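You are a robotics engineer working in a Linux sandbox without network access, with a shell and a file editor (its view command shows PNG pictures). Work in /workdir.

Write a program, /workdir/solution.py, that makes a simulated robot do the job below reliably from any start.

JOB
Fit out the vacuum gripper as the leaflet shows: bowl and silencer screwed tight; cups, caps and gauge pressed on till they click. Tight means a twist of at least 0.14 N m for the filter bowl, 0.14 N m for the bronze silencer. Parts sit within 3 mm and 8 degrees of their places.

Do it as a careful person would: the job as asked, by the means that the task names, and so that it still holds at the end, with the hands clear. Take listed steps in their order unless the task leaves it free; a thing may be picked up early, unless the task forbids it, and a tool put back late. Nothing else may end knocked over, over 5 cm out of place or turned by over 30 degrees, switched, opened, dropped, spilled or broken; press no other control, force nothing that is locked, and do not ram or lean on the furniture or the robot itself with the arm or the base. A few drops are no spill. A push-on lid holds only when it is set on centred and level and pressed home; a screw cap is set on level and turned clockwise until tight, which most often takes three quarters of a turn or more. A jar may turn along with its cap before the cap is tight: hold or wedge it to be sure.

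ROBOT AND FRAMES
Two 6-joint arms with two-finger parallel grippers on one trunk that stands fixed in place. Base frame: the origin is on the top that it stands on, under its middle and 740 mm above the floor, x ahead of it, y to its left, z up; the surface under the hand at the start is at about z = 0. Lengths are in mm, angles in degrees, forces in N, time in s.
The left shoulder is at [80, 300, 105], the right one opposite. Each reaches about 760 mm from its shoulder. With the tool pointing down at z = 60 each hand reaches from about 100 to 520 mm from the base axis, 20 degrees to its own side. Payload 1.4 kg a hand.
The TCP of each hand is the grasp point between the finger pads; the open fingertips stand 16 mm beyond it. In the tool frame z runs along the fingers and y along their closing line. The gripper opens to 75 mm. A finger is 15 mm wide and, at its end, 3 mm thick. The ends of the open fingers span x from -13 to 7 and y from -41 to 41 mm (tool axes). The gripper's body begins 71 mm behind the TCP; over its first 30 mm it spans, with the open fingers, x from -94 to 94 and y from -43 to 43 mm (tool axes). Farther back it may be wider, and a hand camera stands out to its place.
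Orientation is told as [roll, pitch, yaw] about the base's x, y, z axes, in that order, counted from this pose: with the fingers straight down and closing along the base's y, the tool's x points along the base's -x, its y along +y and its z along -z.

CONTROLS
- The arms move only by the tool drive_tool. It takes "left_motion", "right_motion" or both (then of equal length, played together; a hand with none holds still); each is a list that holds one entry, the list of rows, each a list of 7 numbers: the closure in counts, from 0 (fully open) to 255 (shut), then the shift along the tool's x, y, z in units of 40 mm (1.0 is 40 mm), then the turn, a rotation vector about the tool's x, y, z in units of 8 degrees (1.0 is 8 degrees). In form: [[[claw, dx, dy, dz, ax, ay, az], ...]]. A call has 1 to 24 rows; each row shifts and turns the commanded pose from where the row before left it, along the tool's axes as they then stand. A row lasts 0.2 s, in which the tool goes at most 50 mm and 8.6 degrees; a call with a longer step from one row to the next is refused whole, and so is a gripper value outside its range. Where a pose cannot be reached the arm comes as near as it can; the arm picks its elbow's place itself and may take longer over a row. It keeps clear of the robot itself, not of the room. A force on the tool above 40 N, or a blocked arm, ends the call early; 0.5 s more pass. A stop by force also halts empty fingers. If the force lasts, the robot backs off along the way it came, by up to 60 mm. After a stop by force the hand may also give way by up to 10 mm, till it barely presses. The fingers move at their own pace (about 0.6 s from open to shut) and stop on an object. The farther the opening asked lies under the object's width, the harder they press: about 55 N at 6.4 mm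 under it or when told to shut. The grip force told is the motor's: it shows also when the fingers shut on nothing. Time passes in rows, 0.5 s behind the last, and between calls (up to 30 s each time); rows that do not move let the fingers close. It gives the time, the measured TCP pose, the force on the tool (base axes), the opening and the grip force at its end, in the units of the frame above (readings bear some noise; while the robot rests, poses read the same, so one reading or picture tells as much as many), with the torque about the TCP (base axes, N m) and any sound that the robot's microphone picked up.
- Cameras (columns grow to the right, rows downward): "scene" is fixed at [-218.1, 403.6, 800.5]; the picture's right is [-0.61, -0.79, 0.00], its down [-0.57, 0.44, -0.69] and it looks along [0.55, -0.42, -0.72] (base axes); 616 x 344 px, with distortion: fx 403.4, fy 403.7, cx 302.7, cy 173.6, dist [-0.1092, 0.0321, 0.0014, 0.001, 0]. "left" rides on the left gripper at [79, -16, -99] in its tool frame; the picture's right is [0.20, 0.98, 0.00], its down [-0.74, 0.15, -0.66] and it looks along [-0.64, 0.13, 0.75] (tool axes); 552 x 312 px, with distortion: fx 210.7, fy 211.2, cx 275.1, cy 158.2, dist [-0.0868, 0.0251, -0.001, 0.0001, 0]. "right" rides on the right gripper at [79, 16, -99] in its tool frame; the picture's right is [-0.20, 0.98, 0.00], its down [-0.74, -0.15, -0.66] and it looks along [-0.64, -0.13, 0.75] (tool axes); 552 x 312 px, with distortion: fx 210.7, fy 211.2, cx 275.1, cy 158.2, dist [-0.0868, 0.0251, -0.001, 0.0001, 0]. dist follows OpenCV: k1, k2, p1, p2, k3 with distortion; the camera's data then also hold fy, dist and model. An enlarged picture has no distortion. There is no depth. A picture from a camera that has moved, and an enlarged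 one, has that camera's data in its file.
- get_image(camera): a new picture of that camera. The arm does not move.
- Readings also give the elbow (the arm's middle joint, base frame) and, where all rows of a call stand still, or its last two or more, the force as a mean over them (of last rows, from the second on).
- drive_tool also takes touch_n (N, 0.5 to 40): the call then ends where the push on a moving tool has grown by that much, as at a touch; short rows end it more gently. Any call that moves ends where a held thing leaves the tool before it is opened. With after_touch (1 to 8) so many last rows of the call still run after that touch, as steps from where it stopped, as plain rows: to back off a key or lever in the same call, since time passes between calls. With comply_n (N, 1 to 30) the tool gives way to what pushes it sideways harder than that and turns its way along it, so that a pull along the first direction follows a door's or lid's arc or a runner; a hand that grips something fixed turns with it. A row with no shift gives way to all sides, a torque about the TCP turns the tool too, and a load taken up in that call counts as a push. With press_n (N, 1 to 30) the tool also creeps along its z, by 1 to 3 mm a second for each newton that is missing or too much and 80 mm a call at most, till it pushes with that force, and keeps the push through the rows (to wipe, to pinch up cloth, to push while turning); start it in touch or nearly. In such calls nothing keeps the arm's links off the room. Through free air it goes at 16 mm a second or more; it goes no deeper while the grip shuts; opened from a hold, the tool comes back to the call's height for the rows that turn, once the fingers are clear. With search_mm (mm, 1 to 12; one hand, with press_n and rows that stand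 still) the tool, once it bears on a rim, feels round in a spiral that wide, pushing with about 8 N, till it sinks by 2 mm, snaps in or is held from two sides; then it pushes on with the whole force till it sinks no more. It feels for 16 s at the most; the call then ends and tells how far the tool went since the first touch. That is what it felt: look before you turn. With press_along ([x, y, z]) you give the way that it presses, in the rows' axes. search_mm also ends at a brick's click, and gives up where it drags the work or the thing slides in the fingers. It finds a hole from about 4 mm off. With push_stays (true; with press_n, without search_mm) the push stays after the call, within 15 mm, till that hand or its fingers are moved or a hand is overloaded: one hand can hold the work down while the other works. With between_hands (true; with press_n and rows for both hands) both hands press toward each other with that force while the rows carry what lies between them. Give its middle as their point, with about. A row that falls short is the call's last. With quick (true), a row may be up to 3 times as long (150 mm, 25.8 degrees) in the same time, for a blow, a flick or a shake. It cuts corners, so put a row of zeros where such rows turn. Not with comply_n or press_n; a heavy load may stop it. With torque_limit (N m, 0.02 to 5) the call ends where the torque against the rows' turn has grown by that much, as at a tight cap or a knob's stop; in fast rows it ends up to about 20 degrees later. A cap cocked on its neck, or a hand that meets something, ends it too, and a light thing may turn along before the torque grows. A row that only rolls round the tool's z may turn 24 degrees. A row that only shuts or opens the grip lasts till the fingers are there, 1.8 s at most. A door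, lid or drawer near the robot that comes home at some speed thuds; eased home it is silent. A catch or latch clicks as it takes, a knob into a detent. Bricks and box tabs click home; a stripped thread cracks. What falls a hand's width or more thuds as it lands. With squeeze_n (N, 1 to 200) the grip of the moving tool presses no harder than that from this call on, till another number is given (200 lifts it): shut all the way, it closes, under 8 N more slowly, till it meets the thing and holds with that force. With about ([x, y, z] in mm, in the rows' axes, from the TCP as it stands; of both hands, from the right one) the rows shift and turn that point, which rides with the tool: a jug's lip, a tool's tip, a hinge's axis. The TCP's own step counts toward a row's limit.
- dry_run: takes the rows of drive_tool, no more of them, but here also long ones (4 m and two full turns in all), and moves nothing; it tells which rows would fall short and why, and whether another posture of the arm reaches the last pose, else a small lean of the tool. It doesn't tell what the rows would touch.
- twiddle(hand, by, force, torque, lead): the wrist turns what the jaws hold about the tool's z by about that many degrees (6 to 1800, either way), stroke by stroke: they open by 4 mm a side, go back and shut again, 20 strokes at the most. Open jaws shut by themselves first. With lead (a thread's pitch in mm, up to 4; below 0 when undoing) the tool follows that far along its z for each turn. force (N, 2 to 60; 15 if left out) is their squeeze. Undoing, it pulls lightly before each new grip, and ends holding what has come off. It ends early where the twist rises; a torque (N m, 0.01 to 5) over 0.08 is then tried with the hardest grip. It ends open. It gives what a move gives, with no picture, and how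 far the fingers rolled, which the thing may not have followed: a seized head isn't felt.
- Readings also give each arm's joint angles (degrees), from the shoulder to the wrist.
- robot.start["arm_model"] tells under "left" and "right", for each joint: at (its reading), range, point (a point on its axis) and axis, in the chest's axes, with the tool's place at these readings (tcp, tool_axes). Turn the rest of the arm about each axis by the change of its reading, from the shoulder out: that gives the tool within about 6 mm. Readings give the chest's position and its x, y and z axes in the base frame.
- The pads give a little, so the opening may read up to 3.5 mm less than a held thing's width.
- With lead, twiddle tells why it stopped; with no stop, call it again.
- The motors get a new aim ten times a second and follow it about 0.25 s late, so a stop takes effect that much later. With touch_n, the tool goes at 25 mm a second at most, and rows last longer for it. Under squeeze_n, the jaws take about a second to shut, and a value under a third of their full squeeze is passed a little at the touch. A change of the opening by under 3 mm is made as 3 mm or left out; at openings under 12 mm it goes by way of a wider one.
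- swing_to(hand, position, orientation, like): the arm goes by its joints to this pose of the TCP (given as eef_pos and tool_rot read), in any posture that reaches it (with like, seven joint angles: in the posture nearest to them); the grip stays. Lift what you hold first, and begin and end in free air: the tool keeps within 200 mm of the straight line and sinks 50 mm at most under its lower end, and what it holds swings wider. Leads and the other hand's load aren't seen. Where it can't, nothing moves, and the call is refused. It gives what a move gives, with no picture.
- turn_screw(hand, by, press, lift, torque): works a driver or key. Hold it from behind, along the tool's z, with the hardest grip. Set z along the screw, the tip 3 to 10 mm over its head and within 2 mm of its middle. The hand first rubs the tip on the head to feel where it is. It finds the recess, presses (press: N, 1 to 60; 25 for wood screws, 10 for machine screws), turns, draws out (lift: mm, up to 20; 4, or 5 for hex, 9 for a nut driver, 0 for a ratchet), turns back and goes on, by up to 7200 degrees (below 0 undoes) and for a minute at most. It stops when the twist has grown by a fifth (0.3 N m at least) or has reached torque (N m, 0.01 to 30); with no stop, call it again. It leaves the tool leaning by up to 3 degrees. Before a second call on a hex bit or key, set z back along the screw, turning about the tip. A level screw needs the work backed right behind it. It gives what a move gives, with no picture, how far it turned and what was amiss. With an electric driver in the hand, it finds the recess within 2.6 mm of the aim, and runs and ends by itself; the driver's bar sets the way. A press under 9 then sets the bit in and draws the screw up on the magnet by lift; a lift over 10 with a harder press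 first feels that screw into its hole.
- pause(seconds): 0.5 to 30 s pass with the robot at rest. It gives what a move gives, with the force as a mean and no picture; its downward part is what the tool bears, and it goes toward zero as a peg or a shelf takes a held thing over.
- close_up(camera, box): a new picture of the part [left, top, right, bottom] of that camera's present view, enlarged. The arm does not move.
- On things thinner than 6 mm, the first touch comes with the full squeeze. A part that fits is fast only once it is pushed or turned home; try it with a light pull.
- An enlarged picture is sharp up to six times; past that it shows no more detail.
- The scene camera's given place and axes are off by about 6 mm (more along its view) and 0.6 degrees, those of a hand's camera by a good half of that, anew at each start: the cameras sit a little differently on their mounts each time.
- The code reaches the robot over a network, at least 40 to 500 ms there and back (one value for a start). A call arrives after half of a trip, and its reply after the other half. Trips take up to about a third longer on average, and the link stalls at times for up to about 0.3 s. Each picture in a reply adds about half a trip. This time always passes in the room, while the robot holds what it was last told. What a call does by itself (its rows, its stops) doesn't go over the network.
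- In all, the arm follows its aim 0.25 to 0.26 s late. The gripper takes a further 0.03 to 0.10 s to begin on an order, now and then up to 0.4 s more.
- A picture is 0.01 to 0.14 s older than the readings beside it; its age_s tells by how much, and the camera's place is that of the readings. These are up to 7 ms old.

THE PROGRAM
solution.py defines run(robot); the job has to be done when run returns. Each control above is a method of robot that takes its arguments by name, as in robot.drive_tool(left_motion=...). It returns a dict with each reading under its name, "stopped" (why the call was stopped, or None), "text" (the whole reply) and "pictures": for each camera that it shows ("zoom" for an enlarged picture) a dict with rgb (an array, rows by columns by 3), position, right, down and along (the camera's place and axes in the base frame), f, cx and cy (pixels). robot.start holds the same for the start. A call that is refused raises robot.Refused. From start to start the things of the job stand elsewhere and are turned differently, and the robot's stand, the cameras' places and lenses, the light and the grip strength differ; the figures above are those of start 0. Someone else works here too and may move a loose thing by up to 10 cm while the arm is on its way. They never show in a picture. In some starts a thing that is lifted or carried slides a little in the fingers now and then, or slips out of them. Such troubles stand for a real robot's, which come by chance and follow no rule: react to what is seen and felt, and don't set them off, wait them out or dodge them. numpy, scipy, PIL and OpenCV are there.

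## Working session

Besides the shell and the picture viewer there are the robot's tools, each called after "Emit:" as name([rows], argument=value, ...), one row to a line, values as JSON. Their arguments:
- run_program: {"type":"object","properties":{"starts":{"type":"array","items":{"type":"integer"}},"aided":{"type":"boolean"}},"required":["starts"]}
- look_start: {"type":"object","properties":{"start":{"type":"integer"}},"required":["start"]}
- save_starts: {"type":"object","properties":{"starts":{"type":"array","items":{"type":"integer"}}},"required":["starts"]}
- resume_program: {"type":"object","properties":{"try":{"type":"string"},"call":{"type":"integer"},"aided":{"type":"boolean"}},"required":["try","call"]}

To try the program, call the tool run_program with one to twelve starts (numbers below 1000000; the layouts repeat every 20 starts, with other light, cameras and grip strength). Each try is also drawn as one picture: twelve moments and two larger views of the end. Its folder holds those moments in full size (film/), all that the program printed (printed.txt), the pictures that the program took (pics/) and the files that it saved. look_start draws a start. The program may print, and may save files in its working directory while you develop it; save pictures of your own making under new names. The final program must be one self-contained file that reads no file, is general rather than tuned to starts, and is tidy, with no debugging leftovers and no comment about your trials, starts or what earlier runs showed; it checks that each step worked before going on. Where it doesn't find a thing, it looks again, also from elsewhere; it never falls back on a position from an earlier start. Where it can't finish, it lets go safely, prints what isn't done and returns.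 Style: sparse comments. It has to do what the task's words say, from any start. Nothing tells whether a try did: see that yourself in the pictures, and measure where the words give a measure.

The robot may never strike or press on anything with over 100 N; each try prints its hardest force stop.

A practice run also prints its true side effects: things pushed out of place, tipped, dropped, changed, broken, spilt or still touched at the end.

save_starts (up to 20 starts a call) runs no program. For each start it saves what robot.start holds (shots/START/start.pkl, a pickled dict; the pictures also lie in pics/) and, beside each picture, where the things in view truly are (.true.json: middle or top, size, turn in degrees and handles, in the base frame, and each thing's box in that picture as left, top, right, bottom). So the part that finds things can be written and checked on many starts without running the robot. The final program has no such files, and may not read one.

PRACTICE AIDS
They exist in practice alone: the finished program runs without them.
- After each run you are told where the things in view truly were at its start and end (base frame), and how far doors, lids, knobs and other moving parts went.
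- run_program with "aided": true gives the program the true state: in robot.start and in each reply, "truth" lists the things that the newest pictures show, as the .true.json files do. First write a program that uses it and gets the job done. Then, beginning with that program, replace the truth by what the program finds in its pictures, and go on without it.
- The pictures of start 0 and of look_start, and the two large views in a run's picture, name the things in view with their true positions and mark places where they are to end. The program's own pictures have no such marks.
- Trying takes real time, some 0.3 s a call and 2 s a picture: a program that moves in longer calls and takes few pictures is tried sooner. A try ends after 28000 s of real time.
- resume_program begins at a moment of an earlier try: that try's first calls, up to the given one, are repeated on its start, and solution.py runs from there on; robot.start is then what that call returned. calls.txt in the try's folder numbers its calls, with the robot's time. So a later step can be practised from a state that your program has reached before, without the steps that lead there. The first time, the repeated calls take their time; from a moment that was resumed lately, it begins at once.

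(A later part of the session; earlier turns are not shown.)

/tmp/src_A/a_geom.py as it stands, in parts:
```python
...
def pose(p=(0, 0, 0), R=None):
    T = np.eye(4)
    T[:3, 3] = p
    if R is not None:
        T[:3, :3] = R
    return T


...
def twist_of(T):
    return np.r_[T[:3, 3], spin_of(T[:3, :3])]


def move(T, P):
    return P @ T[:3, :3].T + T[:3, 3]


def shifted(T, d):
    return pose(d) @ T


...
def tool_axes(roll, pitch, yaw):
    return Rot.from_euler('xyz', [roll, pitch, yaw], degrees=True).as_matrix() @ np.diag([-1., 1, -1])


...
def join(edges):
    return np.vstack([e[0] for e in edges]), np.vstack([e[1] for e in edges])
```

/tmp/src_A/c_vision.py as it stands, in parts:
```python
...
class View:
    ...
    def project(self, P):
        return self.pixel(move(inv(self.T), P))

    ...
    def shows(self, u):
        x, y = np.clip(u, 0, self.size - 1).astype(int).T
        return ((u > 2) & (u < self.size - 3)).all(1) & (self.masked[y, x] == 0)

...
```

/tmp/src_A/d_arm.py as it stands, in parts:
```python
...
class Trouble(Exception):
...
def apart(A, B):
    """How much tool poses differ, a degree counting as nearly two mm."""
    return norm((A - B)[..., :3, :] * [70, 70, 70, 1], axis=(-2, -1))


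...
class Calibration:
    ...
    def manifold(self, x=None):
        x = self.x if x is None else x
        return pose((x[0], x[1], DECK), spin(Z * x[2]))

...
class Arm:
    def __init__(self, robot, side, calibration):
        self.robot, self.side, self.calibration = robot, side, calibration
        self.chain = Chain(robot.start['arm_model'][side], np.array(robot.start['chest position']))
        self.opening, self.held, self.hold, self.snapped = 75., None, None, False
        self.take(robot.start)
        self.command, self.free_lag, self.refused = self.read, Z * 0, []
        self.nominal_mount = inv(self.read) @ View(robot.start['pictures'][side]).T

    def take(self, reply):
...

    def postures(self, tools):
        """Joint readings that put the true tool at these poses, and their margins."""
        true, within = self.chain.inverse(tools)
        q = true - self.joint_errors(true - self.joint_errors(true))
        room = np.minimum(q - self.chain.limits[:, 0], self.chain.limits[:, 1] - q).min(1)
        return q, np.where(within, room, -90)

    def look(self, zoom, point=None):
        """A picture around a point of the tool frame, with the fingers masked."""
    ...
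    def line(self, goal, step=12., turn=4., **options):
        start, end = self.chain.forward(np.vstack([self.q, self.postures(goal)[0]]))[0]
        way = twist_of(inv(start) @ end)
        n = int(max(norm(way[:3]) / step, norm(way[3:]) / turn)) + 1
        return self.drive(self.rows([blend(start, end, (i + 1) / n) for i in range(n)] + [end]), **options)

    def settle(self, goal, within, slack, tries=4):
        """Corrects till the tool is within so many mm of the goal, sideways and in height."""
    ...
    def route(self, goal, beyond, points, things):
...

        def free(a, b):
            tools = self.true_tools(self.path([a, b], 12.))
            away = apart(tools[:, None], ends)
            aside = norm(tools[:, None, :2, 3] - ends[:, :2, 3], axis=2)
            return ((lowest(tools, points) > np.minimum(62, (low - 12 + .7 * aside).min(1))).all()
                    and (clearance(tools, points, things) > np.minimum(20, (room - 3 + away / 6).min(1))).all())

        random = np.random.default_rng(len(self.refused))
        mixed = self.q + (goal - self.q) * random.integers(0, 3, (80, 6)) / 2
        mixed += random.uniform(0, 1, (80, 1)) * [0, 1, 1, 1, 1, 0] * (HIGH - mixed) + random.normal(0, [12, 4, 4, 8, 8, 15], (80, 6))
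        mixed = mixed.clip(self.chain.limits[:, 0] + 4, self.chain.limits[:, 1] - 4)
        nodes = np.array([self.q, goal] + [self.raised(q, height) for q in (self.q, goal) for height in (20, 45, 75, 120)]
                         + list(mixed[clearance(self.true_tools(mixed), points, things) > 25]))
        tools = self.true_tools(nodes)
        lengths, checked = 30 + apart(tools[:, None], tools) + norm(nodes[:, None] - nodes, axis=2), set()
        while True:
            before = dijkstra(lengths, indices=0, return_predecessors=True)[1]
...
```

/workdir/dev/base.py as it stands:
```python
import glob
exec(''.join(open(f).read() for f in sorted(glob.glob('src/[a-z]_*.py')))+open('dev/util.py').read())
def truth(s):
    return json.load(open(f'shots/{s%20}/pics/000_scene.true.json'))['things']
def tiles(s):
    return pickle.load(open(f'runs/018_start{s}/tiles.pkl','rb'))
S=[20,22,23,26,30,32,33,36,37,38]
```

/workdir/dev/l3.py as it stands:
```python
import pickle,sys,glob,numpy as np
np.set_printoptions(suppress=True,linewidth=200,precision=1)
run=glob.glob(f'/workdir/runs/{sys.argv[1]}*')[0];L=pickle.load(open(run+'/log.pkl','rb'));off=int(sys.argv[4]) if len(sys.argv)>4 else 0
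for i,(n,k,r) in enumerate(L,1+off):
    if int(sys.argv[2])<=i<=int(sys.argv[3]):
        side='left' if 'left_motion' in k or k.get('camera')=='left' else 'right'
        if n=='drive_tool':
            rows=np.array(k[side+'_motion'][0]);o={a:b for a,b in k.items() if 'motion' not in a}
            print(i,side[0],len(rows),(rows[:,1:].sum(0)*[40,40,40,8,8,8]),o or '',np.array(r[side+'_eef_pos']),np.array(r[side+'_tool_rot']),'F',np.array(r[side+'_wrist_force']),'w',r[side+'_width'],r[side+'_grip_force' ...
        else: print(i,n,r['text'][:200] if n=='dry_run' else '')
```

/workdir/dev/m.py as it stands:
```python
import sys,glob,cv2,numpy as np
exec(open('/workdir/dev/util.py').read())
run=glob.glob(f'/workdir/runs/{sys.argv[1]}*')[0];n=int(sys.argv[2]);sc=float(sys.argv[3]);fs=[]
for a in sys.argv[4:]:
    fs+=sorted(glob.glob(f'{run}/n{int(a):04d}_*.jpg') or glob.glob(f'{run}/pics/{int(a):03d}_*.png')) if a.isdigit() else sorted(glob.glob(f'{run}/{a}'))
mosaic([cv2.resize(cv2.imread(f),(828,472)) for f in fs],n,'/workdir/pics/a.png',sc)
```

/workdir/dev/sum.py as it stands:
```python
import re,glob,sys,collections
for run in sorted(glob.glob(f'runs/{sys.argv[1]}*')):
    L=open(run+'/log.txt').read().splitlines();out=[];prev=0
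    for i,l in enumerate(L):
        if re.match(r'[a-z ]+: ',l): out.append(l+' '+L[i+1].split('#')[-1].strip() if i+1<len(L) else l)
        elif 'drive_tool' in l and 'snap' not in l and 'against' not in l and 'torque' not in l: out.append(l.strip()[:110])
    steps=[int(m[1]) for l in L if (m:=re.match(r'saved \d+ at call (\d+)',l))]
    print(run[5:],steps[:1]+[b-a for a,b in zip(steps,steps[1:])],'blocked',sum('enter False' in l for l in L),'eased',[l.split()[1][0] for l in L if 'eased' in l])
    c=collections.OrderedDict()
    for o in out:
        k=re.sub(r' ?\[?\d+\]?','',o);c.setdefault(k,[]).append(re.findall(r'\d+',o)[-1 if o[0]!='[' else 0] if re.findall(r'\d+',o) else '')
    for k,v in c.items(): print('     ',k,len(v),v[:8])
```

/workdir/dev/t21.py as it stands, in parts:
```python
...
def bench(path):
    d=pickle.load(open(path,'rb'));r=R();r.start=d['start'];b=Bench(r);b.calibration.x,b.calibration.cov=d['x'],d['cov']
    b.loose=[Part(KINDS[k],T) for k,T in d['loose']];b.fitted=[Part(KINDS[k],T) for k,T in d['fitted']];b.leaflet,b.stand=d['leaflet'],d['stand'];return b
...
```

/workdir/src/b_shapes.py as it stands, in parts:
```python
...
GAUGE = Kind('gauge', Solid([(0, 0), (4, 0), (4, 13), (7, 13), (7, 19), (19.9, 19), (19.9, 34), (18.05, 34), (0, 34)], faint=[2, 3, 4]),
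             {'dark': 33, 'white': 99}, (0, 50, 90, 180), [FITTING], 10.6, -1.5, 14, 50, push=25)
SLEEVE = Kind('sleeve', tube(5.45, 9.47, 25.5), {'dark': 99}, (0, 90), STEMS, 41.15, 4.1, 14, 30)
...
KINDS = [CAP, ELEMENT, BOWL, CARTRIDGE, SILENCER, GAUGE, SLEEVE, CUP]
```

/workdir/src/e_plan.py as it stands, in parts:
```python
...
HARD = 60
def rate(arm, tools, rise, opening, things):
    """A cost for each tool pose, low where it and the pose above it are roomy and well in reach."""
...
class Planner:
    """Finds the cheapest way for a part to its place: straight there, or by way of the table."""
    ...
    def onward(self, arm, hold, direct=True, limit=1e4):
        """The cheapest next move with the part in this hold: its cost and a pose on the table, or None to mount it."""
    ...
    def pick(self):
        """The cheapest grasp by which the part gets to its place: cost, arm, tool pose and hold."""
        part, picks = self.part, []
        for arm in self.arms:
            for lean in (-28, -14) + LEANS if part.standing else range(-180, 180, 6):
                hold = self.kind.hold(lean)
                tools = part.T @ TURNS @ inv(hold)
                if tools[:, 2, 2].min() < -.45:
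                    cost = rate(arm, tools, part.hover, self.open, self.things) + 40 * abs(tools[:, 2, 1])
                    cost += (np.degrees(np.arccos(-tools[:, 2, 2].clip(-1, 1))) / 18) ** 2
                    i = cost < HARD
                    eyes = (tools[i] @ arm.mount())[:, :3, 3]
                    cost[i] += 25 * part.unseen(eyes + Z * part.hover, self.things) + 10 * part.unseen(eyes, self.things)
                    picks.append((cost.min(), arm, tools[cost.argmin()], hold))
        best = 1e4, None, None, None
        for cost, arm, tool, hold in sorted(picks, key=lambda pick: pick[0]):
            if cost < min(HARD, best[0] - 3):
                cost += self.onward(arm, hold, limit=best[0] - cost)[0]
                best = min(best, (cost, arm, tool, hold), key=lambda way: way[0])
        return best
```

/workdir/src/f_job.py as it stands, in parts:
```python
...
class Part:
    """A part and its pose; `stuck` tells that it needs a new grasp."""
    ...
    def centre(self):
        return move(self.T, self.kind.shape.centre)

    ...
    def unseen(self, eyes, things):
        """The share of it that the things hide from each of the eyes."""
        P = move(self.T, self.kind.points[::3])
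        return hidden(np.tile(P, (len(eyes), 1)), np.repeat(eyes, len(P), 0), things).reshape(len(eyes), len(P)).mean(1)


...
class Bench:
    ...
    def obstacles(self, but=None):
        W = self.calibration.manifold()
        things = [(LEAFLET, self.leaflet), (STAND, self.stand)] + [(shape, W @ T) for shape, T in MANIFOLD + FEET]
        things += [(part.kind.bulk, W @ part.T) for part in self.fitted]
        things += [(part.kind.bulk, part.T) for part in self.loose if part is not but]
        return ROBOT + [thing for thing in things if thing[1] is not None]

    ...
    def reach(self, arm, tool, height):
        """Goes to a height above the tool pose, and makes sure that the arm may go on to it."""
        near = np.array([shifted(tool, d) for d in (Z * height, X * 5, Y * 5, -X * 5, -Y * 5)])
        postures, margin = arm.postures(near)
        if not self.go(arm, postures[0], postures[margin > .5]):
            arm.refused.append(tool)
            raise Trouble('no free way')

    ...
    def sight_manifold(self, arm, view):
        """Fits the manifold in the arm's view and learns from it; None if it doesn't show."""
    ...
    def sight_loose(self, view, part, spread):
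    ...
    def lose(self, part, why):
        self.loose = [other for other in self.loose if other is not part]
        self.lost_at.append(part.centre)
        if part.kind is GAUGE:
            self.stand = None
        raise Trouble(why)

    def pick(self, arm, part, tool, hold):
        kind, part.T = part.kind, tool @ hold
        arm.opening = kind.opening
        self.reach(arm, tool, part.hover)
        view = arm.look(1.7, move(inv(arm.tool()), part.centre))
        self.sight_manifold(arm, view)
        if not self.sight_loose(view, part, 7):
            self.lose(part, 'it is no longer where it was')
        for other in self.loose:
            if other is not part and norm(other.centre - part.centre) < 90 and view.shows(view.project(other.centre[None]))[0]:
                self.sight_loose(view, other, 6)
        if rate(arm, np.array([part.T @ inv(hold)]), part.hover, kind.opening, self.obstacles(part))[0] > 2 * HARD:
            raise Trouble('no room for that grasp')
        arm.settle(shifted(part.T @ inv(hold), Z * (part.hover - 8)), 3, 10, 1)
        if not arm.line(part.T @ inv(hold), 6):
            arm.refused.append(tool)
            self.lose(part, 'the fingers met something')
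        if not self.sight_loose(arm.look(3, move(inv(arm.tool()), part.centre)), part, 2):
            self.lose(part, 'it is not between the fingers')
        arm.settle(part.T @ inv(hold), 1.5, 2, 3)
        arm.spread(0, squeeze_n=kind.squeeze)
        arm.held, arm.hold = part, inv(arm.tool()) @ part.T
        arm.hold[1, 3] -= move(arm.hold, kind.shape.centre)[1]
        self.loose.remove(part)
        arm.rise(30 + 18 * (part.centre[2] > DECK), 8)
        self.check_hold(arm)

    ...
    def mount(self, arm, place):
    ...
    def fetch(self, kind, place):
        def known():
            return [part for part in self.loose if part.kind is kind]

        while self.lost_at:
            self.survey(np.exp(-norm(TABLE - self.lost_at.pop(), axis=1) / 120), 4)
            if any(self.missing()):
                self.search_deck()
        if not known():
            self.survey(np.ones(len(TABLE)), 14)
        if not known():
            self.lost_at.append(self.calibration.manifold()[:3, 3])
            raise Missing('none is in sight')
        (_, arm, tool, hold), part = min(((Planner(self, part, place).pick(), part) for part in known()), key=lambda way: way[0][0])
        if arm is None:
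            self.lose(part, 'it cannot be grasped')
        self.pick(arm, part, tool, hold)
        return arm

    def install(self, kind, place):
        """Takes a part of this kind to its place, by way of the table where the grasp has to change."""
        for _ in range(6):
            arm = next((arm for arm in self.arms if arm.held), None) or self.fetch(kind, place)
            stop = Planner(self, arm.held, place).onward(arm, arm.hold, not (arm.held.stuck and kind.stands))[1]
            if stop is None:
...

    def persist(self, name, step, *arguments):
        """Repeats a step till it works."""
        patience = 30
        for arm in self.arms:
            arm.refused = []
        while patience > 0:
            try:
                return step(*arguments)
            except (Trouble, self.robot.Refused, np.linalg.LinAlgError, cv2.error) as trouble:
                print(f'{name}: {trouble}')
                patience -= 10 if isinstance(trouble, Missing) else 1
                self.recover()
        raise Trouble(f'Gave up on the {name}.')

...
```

```bash
cd /workdir; python3 - <<'E'
p='src/f_job.py';s=open(p).read()
old=s[s.index("    def pick(self, arm, part, tool, hold):"):s.index("        arm.settle(part.T @ inv(hold), 1.5, 2, 3)")]
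new='''    def confirm(self, arm, part):
        """Looks at the part and its neighbours from close by."""
        view = arm.look(1.7, move(inv(arm.tool()), part.centre))
        self.sight_manifold(arm, view)
        if not self.sight_loose(view, part, 7):
            self.lose(part, 'it is no longer where it was')
        for other in self.loose:
            if other is not part and norm(other.centre - part.centre) < 90 and view.shows(view.project(other.centre[None]))[0]:
                self.sight_loose(view, other, 6)

    def approach(self, arm, part, hold):
        """Goes over the part; where it would be hidden from there, by way of a better view."""
        things, tool = self.obstacles(part), part.T @ inv(hold)
        if part.unseen(arm.eyes(shifted(tool, Z * part.hover)), things) < .35:
            self.reach(arm, tool, part.hover)
            return self.confirm(arm, part)
        tools = np.array([pose(part.centre + Z * height, tool_axes(0, -lean, yaw))
                          for height in (60, 100, 140) for lean in (0, 15, 30) for yaw in range(0, 360, 20)])
        cost = rate(arm, tools, 0, arm.opening, things) + 80 * part.unseen(arm.eyes(tools), things) + apart(tools, tool) / 10
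        self.reach(arm, tools[cost.argmin()], 0)
        self.confirm(arm, part)
        self.reach(arm, part.T @ inv(hold), part.hover)

    def pick(self, arm, part, tool, hold):
        kind, part.T = part.kind, tool @ hold
        arm.opening = kind.opening
        self.approach(arm, part, hold)
        things = self.obstacles(part)
        if rate(arm, np.array([part.T @ inv(hold)]), part.hover, kind.opening, things)[0] > 2 * HARD:
            raise Trouble('no room for that grasp')
        arm.settle(shifted(part.T @ inv(hold), Z * (part.hover - 8)), 3, 10, 1)
        if not arm.line(part.T @ inv(hold), 6):
            self.lose(part, 'the fingers met something')
        if part.unseen(arm.eyes(arm.tool()), things) < .5:
            if not self.sight_loose(arm.look(3, move(inv(arm.tool()), part.centre)), part, 2):
                self.lose(part, 'it is not between the fingers')
'''
s=s.replace(old,new)
s=s.replace("""        if arm is None:
            self.lose(part, 'it cannot be grasped')
        self.pick(arm, part, tool, hold)
        return arm
""","""        if arm is None:
            self.forget_refusals()
            self.lose(part, 'it cannot be grasped')
        try:
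            self.pick(arm, part, tool, hold)
        except Trouble:
            arm.refused.append(tool)
            raise
        return arm
""")
s=s.replace("""    def persist(self, name, step, *arguments):
        \"\"\"Repeats a step till it works.\"\"\"
        patience = 30
        for arm in self.arms:
            arm.refused = []
""","""    def forget_refusals(self):
        for arm in self.arms:
            arm.refused = []

    def persist(self, name, step, *arguments):
        \"\"\"Repeats a step till it works.\"\"\"
        patience = 30
        self.forget_refusals()
""")
open(p,'w').write(s)
p='src/d_arm.py';s=open(p).read()
s=s.replace("""    def postures(self, tools):""","""    def eyes(self, tools):
        return np.reshape(tools @ self.mount(), (-1, 4, 4))[:, :3, 3]

    def postures(self, tools):""")
s=s.replace("""        random = np.random.default_rng(len(self.refused))
""","""        random = self.random
""")
s=s.replace("""        self.take(robot.start)
""","""        self.random = np.random.default_rng(0)
        self.take(robot.start)
""")
open(p,'w').write(s)
p='src/e_plan.py';s=open(p).read()
s=s.replace("eyes = (tools[i] @ arm.mount())[:, :3, 3]","eyes = arm.eyes(tools[i])")
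open(p,'w').write(s)
E
cat dev/t37.py; ls runs | tail -50; ls runs/*/state_0.pkl
```

```text
exec(open('dev/t21.py').read().split("if __name__")[0])
for f in sys.argv[1:]:
    b=bench(f);out=[];t0=time.time()
    for kind in KINDS:
        for place in kind.places:
            ways=[(Planner(b,p,np.array(place)).pick(),p) for p in b.loose if p.kind is kind]
            if not ways: out.append(kind.name[:3]+':missing');continue
            (c,arm,tool,hold),p=min(ways,key=lambda w:w[0][0])
            if arm is None: out.append(f'{kind.name}:NONE{p.centre}');continue
            stop=Planner(b,p,np.array(place)).onward(arm,hold)[1]
            out.append(f"{kind.name[-3:]}:{c:.0f}{arm.side[0]}{np.degrees(np.arctan2(-hold[0,2],-hold[2,2])):.0f}{'*' if stop is not None else ''}")
            b.loose.remove(p);b.fitted.append(Part(kind,pose((*place,kind.seat))))
    print(f[5:16],' '.join(out),round(time.time()-t0),flush=True)
012_start21
013_start21
014_start21
015_start21
016_start21
017_start21
018_start20
018_start22
018_start23
018_start26
018_start30
018_start32
018_start33
018_start36
018_start37
018_start38
019_start43
019_start58
019_start59
020_start41
020_start43
020_start59
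021_start60
021_start62
021_start64
021_start65
021_start66
021_start67
021_start68
021_start69
021_start70
021_start71
021_start72
021_start73
022_start72
023_start67
024_start67
025_start67
026_start74
026_start75
026_start76
026_start77
026_start78
026_start79
026_start81
026_start82
026_start83
026_start86
026_start91
026_start92
runs/020_start41/state_0.pkl
runs/020_start43/state_0.pkl
runs/020_start59/state_0.pkl
runs/021_start60/state_0.pkl
runs/021_start62/state_0.pkl
runs/021_start64/state_0.pkl
runs/021_start65/state_0.pkl
runs/021_start66/state_0.pkl
runs/021_start67/state_0.pkl
runs/021_start68/state_0.pkl
runs/021_start69/state_0.pkl
runs/021_start70/state_0.pkl
runs/021_start71/state_0.pkl
runs/021_start72/state_0.pkl
runs/021_start73/state_0.pkl
runs/026_start74/state_0.pkl
runs/026_start75/state_0.pkl
runs/026_start76/state_0.pkl
runs/026_start77/state_0.pkl
runs/026_start78/state_0.pkl
runs/026_start79/state_0.pkl
runs/026_start81/state_0.pkl
runs/026_start82/state_0.pkl
runs/026_start83/state_0.pkl
runs/026_start86/state_0.pkl
runs/026_start91/state_0.pkl
runs/026_start92/state_0.pkl
```

```bash
cd /workdir; cat > dev/t44.py <<'E'
exec(open('dev/t21.py').read().split("if __name__")[0])
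for f in sys.argv[1:]:
    b=bench(f);out=[];t0=time.time()
    for kind in KINDS:
        parts=[p for p in b.loose if p.kind is kind]
        b.loose=[p for p in b.loose if p.kind is not kind]
        b.fitted+=[Part(kind,pose((*place,kind.seat))) for place in kind.places[:-1]]
        o=[]
        for p in parts:
            pl=Planner(b,p,np.array(kind.places[-1]));c,arm,tool,hold=pl.pick()
            o.append('NONE'+str(p.centre[:2].round()) if arm is None else f"{c:.0f}"+'h'*int(p.unseen(arm.eyes(shifted(tool,Z*p.hover)),pl.things)[0]>.35)+'*'*(pl.onward(arm,hold)[1] is not None))
        out.append(kind.name[-3:]+':'+','.join(o))
        b.fitted.append(Part(kind,pose((*kind.places[-1],kind.seat))))
    print(f[9:16],' '.join(out),round(time.time()-t0),flush=True)
E
(python3 dev/t44.py runs/021_start{60,62,64,65,66,67,68,69,70,71,72,73}/state_0.pkl > /tmp/a1.txt &
python3 dev/t44.py runs/026_start{74,75,76,77,78,79,81,82,83}/state_0.pkl > /tmp/a2.txt; wait); cat /tmp/a1.txt /tmp/a2.txt
```

```text
start60 cap:12,11 ent:11 owl:17 dge:18 cer:40* uge:17 eve:14,25,13,11 cup:20,10,8,10 10
start62 cap:14,14 ent:11 owl:33* dge:34 cer:88* uge:18 eve:19,17,NONE[ 339. -345.],18 cup:17,17,17,17 10
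start64 cap:16,19 ent:13 owl:28 dge:21 cer:74* uge:17 eve:17,11,14,29* cup:27*,12,9,20 9
start65 cap:17,13 ent:21 owl:35* dge:20 cer:41* uge:19 eve:17,14,17,19 cup:10,15,15,15 10
start66 cap:12,12 ent:14 owl:41* dge:20 cer:80* uge:19 eve:14,22,22,13 cup:19,11,33,10 10
start67 cap:13,12 ent:18 owl:34* dge:21 cer:76* uge:20 eve:17,20,14,11 cup:15,19,15,10 8
start68 cap:17,12 ent:15 owl:39 dge:21 cer:79* uge:21 eve:23,13,17,19 cup:43*,10,27*,12 8
start69 cap:13,13 ent:16 owl:32* dge:20 cer:76* uge:19 eve:12,11,11,17 cup:15,15,17,15 9
start70 cap:14,13 ent:17 owl:27* dge:26 cer:44* uge:19 eve:11,14,13,12 cup:10,11,16,10 8
start71 cap:20,16 ent:22 owl:32* dge:28 cer:62* uge:20 eve:14,13,14,24 cup:13,13,12 7
start72 cap:31,12 ent:13 owl:32 dge:20 cer:66* uge:17 eve:23,14,14,12 cup:19,9,10,28* 8
start73 cap:13,19 ent:15 owl:37* dge:21 cer:48* uge:18 eve:14,22,23,12 cup:21,16,11,20 9
start74 cap:13,14 ent:11 owl:20 dge:32 cer:46* uge:17 eve:17,45,15,17 cup:24,34,25,11 10
start75 cap:13,14 ent:17 owl:24 dge:20 cer:43* uge:17 eve:15,14,14,14 cup:13,13,12,10 10
start76 cap:13,12 ent:16 owl:29* dge:19 cer:41* uge:19 eve:14,13,13,13 cup:12,12,12,10 8
start77 cap:16,12 ent:20 owl:26 dge:21 cer:47* uge:18 eve:24,14,14,13 cup:13,12,12,15 10
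start78 cap:12,14 ent:17 owl:17 dge:32 cer:41* uge:18 eve:17,14,55h,13 cup:27*,9,12,9 9
start79 cap:13,25 ent:17 owl:33* dge:20 cer:44* uge:20 eve:15,15,18,15 cup:18,15,11,14 12
start81 cap:16,14 ent:23 owl:29* dge:21 cer:81* uge:18 eve:13,12,12,13 cup:11,12,11,11 8
start82 cap:14,13 ent:11 owl:33* dge:31 cer:86* uge:19 eve:17,22,18,18 cup:17,17,18,17 10
start83 cap:15,18 ent:28* owl:23 dge:26 cer:87* uge:19 eve:14,18,13,13 cup:12,13,62h,27 8
```

```bash
cd /workdir; python3 dev/sum.py 026; grep -n -B8 -A6 "left the tool" runs/026_start77/log.txt runs/026_start78/log.txt runs/026_start82/log.txt | cut -c1-220
```

```text
026_start74 [71, 63, 31, 31, 90, 34, 179, 31, 33, 39, 50, 101, 40, 98, 100, 85] blocked 10 eased ['T', 'T']
      sleeve: it is not between the fingers 2 ['658', '680']
      sleeve: no room for that grasp 2 ['670', '692']
      cup: it has turned in the fingers 1 ['825']
      cup: no free way 11 ['895', '899', '903', '907', '911', '915', '993', '999']
      cup: it is no longer where it was 2 ['920', '935']
026_start75 [84, 33, 36, 55, 92, 34, 112, 33, 39, 35, 37, 32, 44, 40, 35, 33] blocked 2 eased ['T']
      filter element: it is no longer where it was 1 ['156']
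026_start76 [72, 32, 31, 35, 94, 33, 139, 32, 36, 37, 37, 34, 46, 39, 33, 47] blocked 2 eased ['T']
      silencer: no free way 1 ['299']
       drive_tool: right hand out of reach, approached as far as the arm can: row (row: the arm would meet  1 ['308']
      silencer: the fingers met something 1 ['308']
026_start77 [74, 37, 35, 32, 87, 45, 143, 35, 36, 37, 33, 38, 35, 43, 36, 35] blocked 1 eased []
       drive_tool: stopped in row (left hand): the held thing left the tool; the commanded pose is now the me 1 ['326']
      silencer: stopped on the way 1 ['326']
026_start78 [88, 45, 30, 34, 89, 35, 136, 34, 35, 36, 37] blocked 1 eased []
      cap: it is no longer where it was 1 ['92']
       drive_tool: stopped in row (right hand): the held thing left the tool; the commanded pose is now the m 1 ['354']
      silencer: stopped on the way 1 ['354']
      sleeve: it is not between the fingers 10 ['605', '633', '710', '728', '761', '779', '807', '825']
      sleeve: it is no longer where it was 12 ['658', '682', '743', '840', '864', '898', '913', '972']
      sleeve: no room for that grasp 4 ['879', '928', '1027', '1086']
      sleeve: it cannot be grasped 4 ['883', '932', '1031', '1090']
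026_start79 [107, 33, 95, 56, 110, 32, 245, 36, 36, 40, 41, 37, 51, 76, 34, 57] blocked 11 eased ['T']
      cap: it is not between the fingers 3 ['149', '169', '189']
      silencer: it is no longer where it was 1 ['459']
      cup: it is no longer where it was 1 ['925']
026_start81 [85, 36, 30, 47, 104, 41, 316, 33, 39, 32, 33, 36, 32, 50, 36, 34] blocked 12 eased []
      silencer: it does not go on 1 ['550']
026_start82 [95, 38, 33, 29, 112, 42, 184, 34, 35, 38, 40, 33, 46, 58, 33, 74] blocked 2 eased ['T', 'T']
       drive_tool: stopped in row (right hand): the held thing left the tool; the commanded pose is now the m 1 ['409']
      silencer: stopped on the way 1 ['409']
      cup: it is no longer where it was 1 ['762']
026_start83 [60, 35, 36, 58, 98, 41, 164, 33, 35, 38, 34, 33, 46, 38] blocked 3 eased ['T']
      cup: it is no longer where it was 30 ['752', '768', '783', '798', '813', '842', '871', '886']
026_start86 [80, 33, 33, 27, 120, 35, 143, 35, 36, 38, 40, 56, 45, 32, 48, 56] blocked 3 eased ['T', 'T']
      sleeve: it is no longer where it was 1 ['623']
026_start91 [71, 33, 37, 36, 116, 38, 130, 36, 38, 41, 34] blocked 1 eased []
      sleeve: it is not between the fingers 30 ['616', '632', '648', '664', '680', '708', '724', '740']
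026_start92 [115, 38, 57, 32, 102, 38, 134, 34, 36, 36, 38, 41, 39, 49, 55, 53] blocked 2 eased ['T', 'T']
      cap: no free way 2 ['155', '161']
      cap: it is no longer where it was 1 ['166']
      silencer: no room for that grasp 1 ['385']
       drive_tool: stopped in row (right hand): the held thing left the tool; the commanded pose is now the m 1 ['769']
runs/026_start77/log.txt-51-    held 0.72 106 [ 0.4 -0.2 -0.3 -0.2 -0.3 -0. ] # 291
runs/026_start77/log.txt-52-    enter True foot [ 0.2 -0.5  6. ] lean [-0.1  0.2] F [-0.9 -0.2  1.1] tq [0. 2. 1.] lag [-0.1 -0.   1. ] w 15.8 # 298
runs/026_start77/log.txt-53-    mount True foot [  0.5  -0.1 -18.5] lean [-0.1  0.1] F [1.2 0.3 1.5] tq [-4.  2.  2.] lag [0.4 0.4 1. ] w 15.8 # 305
runs/026_start77/log.txt-54-   result -0.7
runs/026_start77/log.txt-55-saved 5 at call 310 t 511.7
runs/026_start77/log.txt-56-silencer plan left tilt 24 lean 66 at [289.5 -61.2  15.9] # 310
runs/026_start77/log.txt-57-    held 0.87 132 [-0.2 -0.4 -0.9 -0.1  0.1 -0.3] # 324
runs/026_start77/log.txt-58-   set down [218.  -76.6   2.6] 10 # 324
runs/026_start77/log.txt:59:      [326] drive_tool: stopped in row 7 (left hand): the held thing left the tool; the commanded pose is now the measured one
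runs/026_start77/log.txt-60-silencer: stopped on the way
runs/026_start77/log.txt-61-   TROUBLE # 326
runs/026_start77/log.txt-62-   survey 4 ['silencer'] # 331
runs/026_start77/log.txt-63-silencer plan left tilt 24 lean 66 at [291.6 -61.9  15.9] # 336
runs/026_start77/log.txt-64-    held 0.88 136 [ 0.5 -0.1  0.2 -0.1  1.2 -0.2] # 346
runs/026_start77/log.txt-65-   set down [218.  -76.6   2.6] 10 # 346
--
runs/026_start78/log.txt-57-   result -2.0
runs/026_start78/log.txt-58-saved 5 at call 321 t 505.4
runs/026_start78/log.txt-59-silencer plan right tilt 30 lean 60 at [  72.1 -461.7   15.9] # 321
runs/026_start78/log.txt-60-    held 0.71 135 [ 0.3 -0.3  0.3  0.1  1.9  0.2] # 331
runs/026_start78/log.txt-61-   set down [ 296.1 -520.     2.6] 10 # 331
runs/026_start78/log.txt-62-    held 0.65 121 [ 0.2 -0.1 -0.  -0.3  0.2 -0.5] # 334
runs/026_start78/log.txt-63-silencer plan right tilt 0 lean 0 at [ 302.1 -521.9   22.6] # 342
runs/026_start78/log.txt-64-    held 0.77 164 [-0.  -0.6 -0.1 -0.5  0.4  0. ] # 352
runs/026_start78/log.txt:65:      [354] drive_tool: stopped in row 7 (right hand): the held thing left the tool; the commanded pose is now the measured one
runs/026_start78/log.txt-66-silencer: stopped on the way
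runs/026_start78/log.txt-67-   TROUBLE # 354
runs/026_start78/log.txt-68-   survey 4 ['silencer'] # 359
runs/026_start78/log.txt-69-silencer plan right tilt 0 lean 0 at [ 326.9 -501.5   22.6] # 363
runs/026_start78/log.txt-70-    held 0.73 153 [ 0.1 -0.2  0.3  0.3  0.2 -0. ] # 372
runs/026_start78/log.txt-71-    held 0.70 149 [ 0.2 -0.2 -0.8 -0.2  0.4  0. ] # 375
--
runs/026_start82/log.txt-63-   set down [172.3 -81.2  15.9] 90 # 361
runs/026_start82/log.txt-64-    held 0.62 120 [ 0.1 -0.   0.1  0.   0.1 -0. ] # 364
runs/026_start82/log.txt-65-silencer plan left tilt 48 lean -42 at [181.  -58.1  16. ] # 372
runs/026_start82/log.txt-66-    held 0.89 163 [-0.9 -0.6 -0.5 -0.4  0.3  0.4] # 384
runs/026_start82/log.txt-67-   set down [140. -20.   0.] 0 # 384
runs/026_start82/log.txt-68-    held 0.89 169 [ 0.9  0.2  0.2  0.3 -1.2 -0.3] # 388
runs/026_start82/log.txt-69-silencer plan right tilt 7 lean 7 at [138.8 -21.6  22.6] # 396
runs/026_start82/log.txt-70-    held 0.74 158 [-0.3  0.5 -0.1  0.3  0.7  0. ] # 407
runs/026_start82/log.txt:71:      [409] drive_tool: stopped in row 8 (right hand): the held thing left the tool; the commanded pose is now the measured one
runs/026_start82/log.txt-72-silencer: stopped on the way
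runs/026_start82/log.txt-73-   TROUBLE # 409
runs/026_start82/log.txt-74-   survey 4 ['silencer'] # 412
runs/026_start82/log.txt-75-silencer plan left tilt 48 lean -42 at [ 143.5 -146.    15.9] # 418
runs/026_start82/log.txt-76-    held 0.91 173 [ 0.4 -0.3 -0.4  0.6 -0.9 -0.5] # 428
runs/026_start82/log.txt-77-   set down [140. -60.   0.] 0 # 428
```

```bash
cd /workdir; cat > dev/t45.py <<'E'
exec(open('dev/t21.py').read().split("if __name__")[0])
for f in ('021_start62','026_start82'):
    b=bench(f'runs/{f}/state_0.pkl');print(f,b.calibration.x[:3],twist_of(b.stand))
    for p in b.loose:
        if p.kind in(SLEEVE,GAUGE): print(p.kind.name,p.centre,p.T[:3,2],move(inv(b.calibration.manifold()),p.centre),move(inv(b.stand),p.centre))
E
python3 dev/t45.py; sed -n 1,400p runs/026_start81/log.txt | sed -n '/saved 5/,/saved 6/p' | cut -c1-200
```

```text
021_start62 [395.87 -37.15   2.53] [ 327.29 -305.36    0.      0.      0.     90.  ]
sleeve [543.11  52.26  12.75] [0. 0. 1.] [151.04  82.83 -33.25] [ 357.62 -215.83   12.75]
sleeve [303.84 143.83  12.75] [0. 0. 1.] [-83.96 184.86 -33.25] [449.19  23.45  12.75]
sleeve [ 338.69 -345.03    9.47] [-1.  0.  0.] [ -70.7  -305.06  -36.53] [-39.67 -11.4    9.47]
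sleeve [482.59 327.75  12.75] [0. 0. 1.] [102.72 360.73 -33.25] [ 633.11 -155.3    12.75]
gauge [ 327.93 -328.61   38.  ] [0. 0. 1.] [ -80.72 -288.18   -8.  ] [-23.25  -0.64  38.  ]
026_start82 [396.75 -39.21   2.25] [ 327.18 -305.27    0.      0.      0.     90.  ]
sleeve [304.66 141.23  12.75] [0. 0. 1.] [-84.92 183.92 -33.25] [446.51  22.51  12.75]
sleeve [543.85  47.95  12.75] [0. 0. 1.] [150.41  81.31 -33.25] [ 353.22 -216.67   12.75]
sleeve [486.33 327.29  12.75] [0. 0. 1.] [103.93 362.7  -33.25] [ 632.57 -159.16   12.75]
gauge [ 325.65 -334.09   38.  ] [0. 0. 1.] [ -82.64 -291.86   -8.  ] [-28.82   1.53  38.  ]
sleeve [267.25 298.7   12.75] [0. 0. 1.] [-116.11  342.74  -33.25] [603.97  59.93  12.75]
saved 5 at call 343 t 577.1
silencer plan left tilt 36 lean -54 at [239.6 -56.3  15.9] # 343
    held 0.91 198 [ 0.2  0.4 -0.3  0.2 -0.1 -0.3] # 355
   set down [ 196.1 -100.     2.6] 10 # 355
    held 0.89 195 [-0.   0.  -0.1 -0.  -0.   0. ] # 358
silencer plan right tilt 7 lean 7 at [ 201.4 -100.1   22.6] # 364
    held 0.68 148 [ 0.2  0.5 -0.  -0.3  0.2 -0. ] # 376
    held 0.70 147 [ 0.2 -0.  -0.2  0.  -0.   0. ] # 379
    enter False foot [0.4 0.4 9.4] lean [-0.3 -0.4] F [0.5 0.2 3.9] tq [2. 4. 3.] lag [-0.7 -1.5  2.6] w 30.2 # 396
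    held 0.66 139 [ 0.3  0.  -0.1 -0.   0.1 -0. ] # 398
    enter False foot [0.3 0.2 8.6] lean [-0.5 -0.3] F [-0.2 -1.2  4.5] tq [-2.  3.  0.] lag [ 0.3 -3.2  3.7] w 30.2 # 413
    held 0.64 137 [ 0.2  0.  -0.   0.  -0.1  0. ] # 415
    enter False foot [ 0.4 -0.2  9. ] lean [-0.4 -0.1] F [2.1 1.2 4.8] tq [ 2. 11.  1.] lag [ 0.1 -3.2  4. ] w 30.2 # 428
    held 0.63 134 [-0. -0.  0. -0.  0. -0.] # 430
    enter False foot [0.5 0.  8.9] lean [-0.2 -0.1] F [1.5 2.  7.2] tq [-9.  7. -1.] lag [ 0.2 -2.7  6.1] w 30.2 # 442
    held 0.64 136 [-0.1 -0.   0.  -0.   0.1 -0. ] # 444
    enter False foot [-0.6  0.5  8.9] lean [-0.1 -0.3] F [2.4 1.9 6.1] tq [-4. -2.  1.] lag [-2.5 -2.3  4.8] w 30.2 # 460
    held 0.70 150 [-0.2 -0.1  0.1 -0.1  0.1 -0. ] # 462
    enter False foot [-0.1  0.9  9.3] lean [-0.6 -0.5] F [-0.5  0.1  4.2] tq [1. 8. 4.] lag [-0.6 -2.3  6.2] w 30.2 # 479
    held 0.65 138 [ 0.4  0.1 -0.2  0.1 -0.1  0. ] # 481
    enter False foot [-0.7 -0.4  8.8] lean [-0.2 -0.3] F [0.4 0.7 5.3] tq [-4.  3.  1.] lag [-2.7 -3.4  4.8] w 30.2 # 496
    held 0.71 152 [-0.4 -0.1  0.2 -0.2  0.2 -0. ] # 498
    enter False foot [0.7 0.8 9. ] lean [-0.4 -0.3] F [ 0.9 -0.8  4.5] tq [ 1.  5. -1.] lag [-0.  -0.5  5.1] w 30.2 # 515
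    held 0.66 139 [ 0.4  0.1 -0.3  0.2 -0.2  0. ] # 517
    enter False foot [-0.4 -0.2  9.2] lean [-0.4 -0.2] F [-1.6 -1.2  2.5] tq [6. 2. 3.] lag [-1.  -2.7  5.8] w 30.2 # 531
    held 0.71 152 [-0.4 -0.1  0.2 -0.1  0.2 -0. ] # 533
    enter False foot [-0.3 -0.1  9.1] lean [-0.1 -0.1] F [2.7 2.5 6.8] tq [-2.  9.  0.] lag [-0.9 -1.6  5.8] w 30.2 # 549
silencer: it does not go on
   TROUBLE # 550
   set down [ 320. -340.    0.] 0 # 554
    held 0.73 153 [-0.3  0.1  0.5  0.  -0.3  0. ] # 557
silencer plan right tilt 7 lean 7 at [ 320.  -339.9   22.6] # 565
    held 0.73 153 [ 0.   0.5  0.  -0.4  0.6 -0. ] # 574
    held 0.71 149 [ 0.4 -0.  -0.4  0.   0.2  0. ] # 577
    enter True foot [0.5 0.1 6.5] lean [-0.2 -0.1] F [0.9 1.1 0. ] tq [ 2. -2.  0.] lag [-0.9 -1.1 -4.9] w 30.2 # 593
    screw False foot [0.8 0.3 5.1] lean [-0.5 -0.3] F [3.3 2.3 5. ] tq [-3. 28. -5.] lag [-0.6 -1.   1.7] w 30.2 # 594
    turn -150 True twist 0.10 foot [ 0.8 -1.6  4.5] lean [-0.1  0.6] F [-1.  -0.6  1.8] tq [-22.  14.   7.] lag [ 0.5 -1.9  1. ] w 30.2 # 595
    turn -230 True twist 0.03 foot [ 0.9 -1.4  3.1] lean [-0.   0.3] F [-1.7 -1.1 -0.4] tq [  6. -23.   6.] lag [ 0.7 -0.8 -3.6] w 31.0 # 605
    turn -230 True twist 0.01 foot [0.9 0.1 1.6] lean [-0.3  0.2] F [-1.  -0.5  1.9] tq [ -3. -17.   3.] lag [ 0.3 -3.6 -3.3] w 31.0 # 617
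    turn -230 True twist 0.04 foot [ 1.3 -0.4 -0.6] lean [-0.4 -0. ] F [-1.1  0.1 -0.8] tq [ -2. -18.   6.] lag [ 2.  -1.5 -4. ] w 30.2 # 627
    turn -230 True twist 0.17 foot [ 1.1  0.2 -0.8] lean [-0.5 -0.7] F [1.6 0.7 2.1] tq [-2. -5. 18.] lag [ 1.1 -0.3 -2.8] w 31.0 # 641
      [651] drive_tool: stopped in row 3 (right hand): the torque grew by the amount asked; the commanded pose is now the measured one
    turn -230 False twist -0.23 foot [-0.  -0.1  0.7] lean [-0.3  0. ] F [-0.3  0.  -0.1] tq [  0.  -1. -23.] lag [0. 0. 0.] w 30.2 # 651
    turn -4 True twist 0.19 foot [ 0.1 -0.   0.5] lean [-0.4 -0.1] F [ 0.1 -1.1 -0.3] tq [-13.  10.  21.] lag [ 0.1  0.1 -0.2] w 30.2 # 652
    turn -4 True twist 0.20 foot [0.  0.2 0.5] lean [-0.5 -0.1] F [-1.2 -0.4 -0.5] tq [-17.  18.  24.] lag [-0.   0.3 -0.2] w 30.2 # 653
    turn -4 True twist 0.42 foot [0.  0.2 0.5] lean [-0.3  0.1] F [-1.2 -0.9  0.6] tq [ 6.  3. 42.] lag [ 0.1  0.4 -0.2] w 30.2 # 654
   result -0.2
saved 6 at call 659 t 1053.3
```

```bash
cd /workdir; ls runs/026_start81 | grep -E "^n0(37|38|39|40|41|57|58|59)"; python3 dev/l3.py 026_start81 376 398; python3 dev/l3.py 026_start81 577 595; python3 dev/m.py 026_start81 2 0.8 379 398 577 574
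```

```text
n0370_loose.jpg
n0373_loose.jpg
n0376_held.jpg
n0379_held.jpg
n0380_manifold.jpg
n0382_manifold.jpg
n0385_manifold.jpg
n0387_manifold.jpg
n0398_held.jpg
n0399_manifold.jpg
n0403_manifold.jpg
n0405_manifold.jpg
n0415_held.jpg
n0416_manifold.jpg
n0417_manifold.jpg
n0419_manifold.jpg
n0570_loose.jpg
n0574_held.jpg
n0577_held.jpg
n0578_manifold.jpg
n0580_manifold.jpg
n0584_manifold.jpg
n0586_manifold.jpg
376 close_up 
377 dry_run every row is in reach
378 r 9 [-115.9 -123.9  -39.8   -3.    -0.3  -21. ]  [363.9 -71.8 121.2] [-0.6 -5.  70.9] F [-3.4 -1.7 -2.2] w 30.2 51.8  
379 close_up 
380 close_up 
381 r 3 [-1.8 -2.   4.3 -0.3 -0.3  0. ]  [367.5 -68.7 117.6] [-0.2 -5.6 71.1] F [ 0.3 -0.2 -0.4] w 30.2 52.0  
382 close_up 
383 r 2 [ 1.   0.2  0.2 -0.1  0.1  0. ]  [367.5 -68.8 117.5] [-0.2 -5.6 71.1] F [1.2 0.8 0.3] w 30.2 52.6  
384 r 2 [ 0.9  0.2  0.1 -0.1  0.1  0. ]  [366.3 -70.1 115.4] [ 0.  -5.2 71.1] F [-0.7 -0.2 -1.8] w 30.2 52.3  
385 close_up 
386 r 4 [ 0.7 -0.2 12.3  0.1 -0.2 -0. ]  [367.4 -69.6 105.2] [-0.1 -5.3 71.1] F [0.7 0.1 0.2] w 30.2 52.0  
387 close_up 
388 r 2 [ 0.5  0.3  2.3 -0.  -0.1  0. ]  [365.9 -70.1  99.6] [ 0.1 -5.1 71.1] F [2.1 2.2 0.1] w 30.2 51.7  
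389 r 2 [-0.5 -0.6 -1.6  0.1 -0.2 -0. ]  [366.1 -70.4  99.7] [ 0.1 -5.1 71.1] F [-0.1  1.4 -1.3] w 30.2 52.2  
390 r 2 [-0.7 -0.4 -1.5  0.1 -0.2 -0. ]  [366.8 -70.1 100.8] [ 0.  -5.2 71.1] F [-0.6 -0.4 -1.9] w 30.2 52.0  
391 r 2 [ 0.1  0.   2.5  0.1 -0.2 -0. ]  [368.2 -69.1 100.8] [-0.2 -5.5 71.1] F [ 0.6  1.1 -0.5] w 30.2 51.9  
392 r 2 [ 0.9  0.6  2.4 -0.1 -0.   0. ]  [367.  -68.7  97.9] [-0.2 -5.6 71.2] F [3.7 3.2 0.2] w 30.2 52.1  
393 r 2 [ 0.9 -0.1  2.4 -0.1  0.1  0. ]  [367.2 -69.7  97.5] [-0.2 -6.  71. ] F [2.  1.9 1.1] w 30.2 51.7  
394 r 2 [ 0.1 -0.   2.5 -0.1  0.3  0. ]  [367.2 -69.8  97.4] [-0.2 -6.  71. ] F [0.3 0.6 1.1] w 30.2 52.0  
395 r 2 [ 0.1 -0.   2.5 -0.1  0.3  0. ]  [367.2 -69.8  97.3] [-0.2 -6.  71. ] F [1.9 3.1 3.7] w 30.2 52.4  
396 r 2 [ 0.1 -0.   2.5 -0.1  0.3  0. ]  [367.1 -69.8  97.2] [-0.2 -6.  71. ] F [0.5 0.2 3.9] w 30.2 51.5  
397 r 5 [ -4.   -0.6 -30.7   0.2  -0.3   0. ]  [367.7 -69.5 121.6] [ 0.  -5.6 71. ] F [-1.9 -1.7 -1.1] w 30.2 52.1  
398 close_up 
577 close_up 
578 close_up 
579 r 3 [-4.4  0.5  4.3 -0.  -0.6  0. ]  [367.1 -68.8 118.8] [ 0.  -6.2 70.7] F [-1.1 -0.4  0.8] w 30.2 52.5  
580 close_up 
581 r 2 [ 1.2  0.9  0.9 -0.1  0.   0. ]  [366.4 -68.6 116.7] [ 0.1 -6.  70.7] F [ 0.7 -0.7 -0.5] w 30.2 52.5  
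582 r 2 [ 1.   0.4 -0.5 -0.  -0.1  0. ]  [366.4 -69.1 115.5] [ 0.2 -5.9 70.7] F [1.  0.8 0.6] w 30.2 52.3  
583 r 2 [ 0.6  0.5 -1.3  0.  -0.1  0. ]  [365.4 -69.6 115. ] [ 0.3 -5.8 70.7] F [1.9 0.3 0.4] w 30.2 52.3  
584 close_up 
585 r 4 [ 1.2 -0.2 11.7  0.  -0.2 -0. ]  [364.5 -69.4 102.4] [ 0.6 -6.1 70.7] F [ 1.8  1.5 -0.3] w 30.2 52.1  
586 close_up 
587 r 2 [ 0.3 -1.1 -0.1  0.2 -0.1 -0. ]  [364.9 -69.9 102.2] [ 0.6 -6.1 70.6] F [ 0.8  1.4 -0.6] w 30.2 52.0  
588 r 2 [ 0.1 -0.7 -0.2  0.2 -0.1 -0. ]  [365.5 -69.5 102.9] [ 0.2 -6.3 70.7] F [ 0.7  1.  -0.5] w 30.2 52.6  
589 r 2 [ 0.5 -0.4  0.3 -0.   0.   0. ]  [365.6 -69.8 102.8] [ 0.1 -6.4 70.6] F [2.6 1.7 0.3] w 30.2 52.2  
590 r 2 [ 0.5 -0.2  2.4 -0.1  0.1  0. ]  [365.  -70.4  98.5] [ 0.3 -6.2 70.6] F [ 1.1  0.9 -0.5] w 30.2 51.8  
591 r 2 [ 0.1 -0.5  2.5  0.  -0.  -0. ]  [365.5 -70.1  98.5] [ 0.2 -6.3 70.7] F [ 0.2 -0.2 -1.2] w 30.2 52.3  
592 r 2 [ 0.3 -0.3  2.5 -0.   0.   0. ]  [366.1 -69.9  97.6] [ 0.1 -6.4 70.7] F [1.3 0.9 0.5] w 30.2 52.0  
593 r 2 [ 0.6  0.1  2.4 -0.1  0.1  0. ]  [366.2 -70.3  94.9] [ 0.1 -6.4 70.7] F [0.9 1.1 0. ] w 30.2 51.7  
594 r 3 [ 0.9  0.2  7.9 -0.1  0.1  0. ]  [366.3 -70.2  93.5] [-0.1 -6.7 70.7] F [3.3 2.3 5. ] w 30.2 52.3  
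595 r 22 [  3.7   4.9   1.   21.7   0.3 148.2] {'torque_limit': 0.2} [364.2 -67.4  91.3] [ -0.8  -9.8 -78.6] F [-1.  -0.6  1.8] w 30.2 52.6  
```

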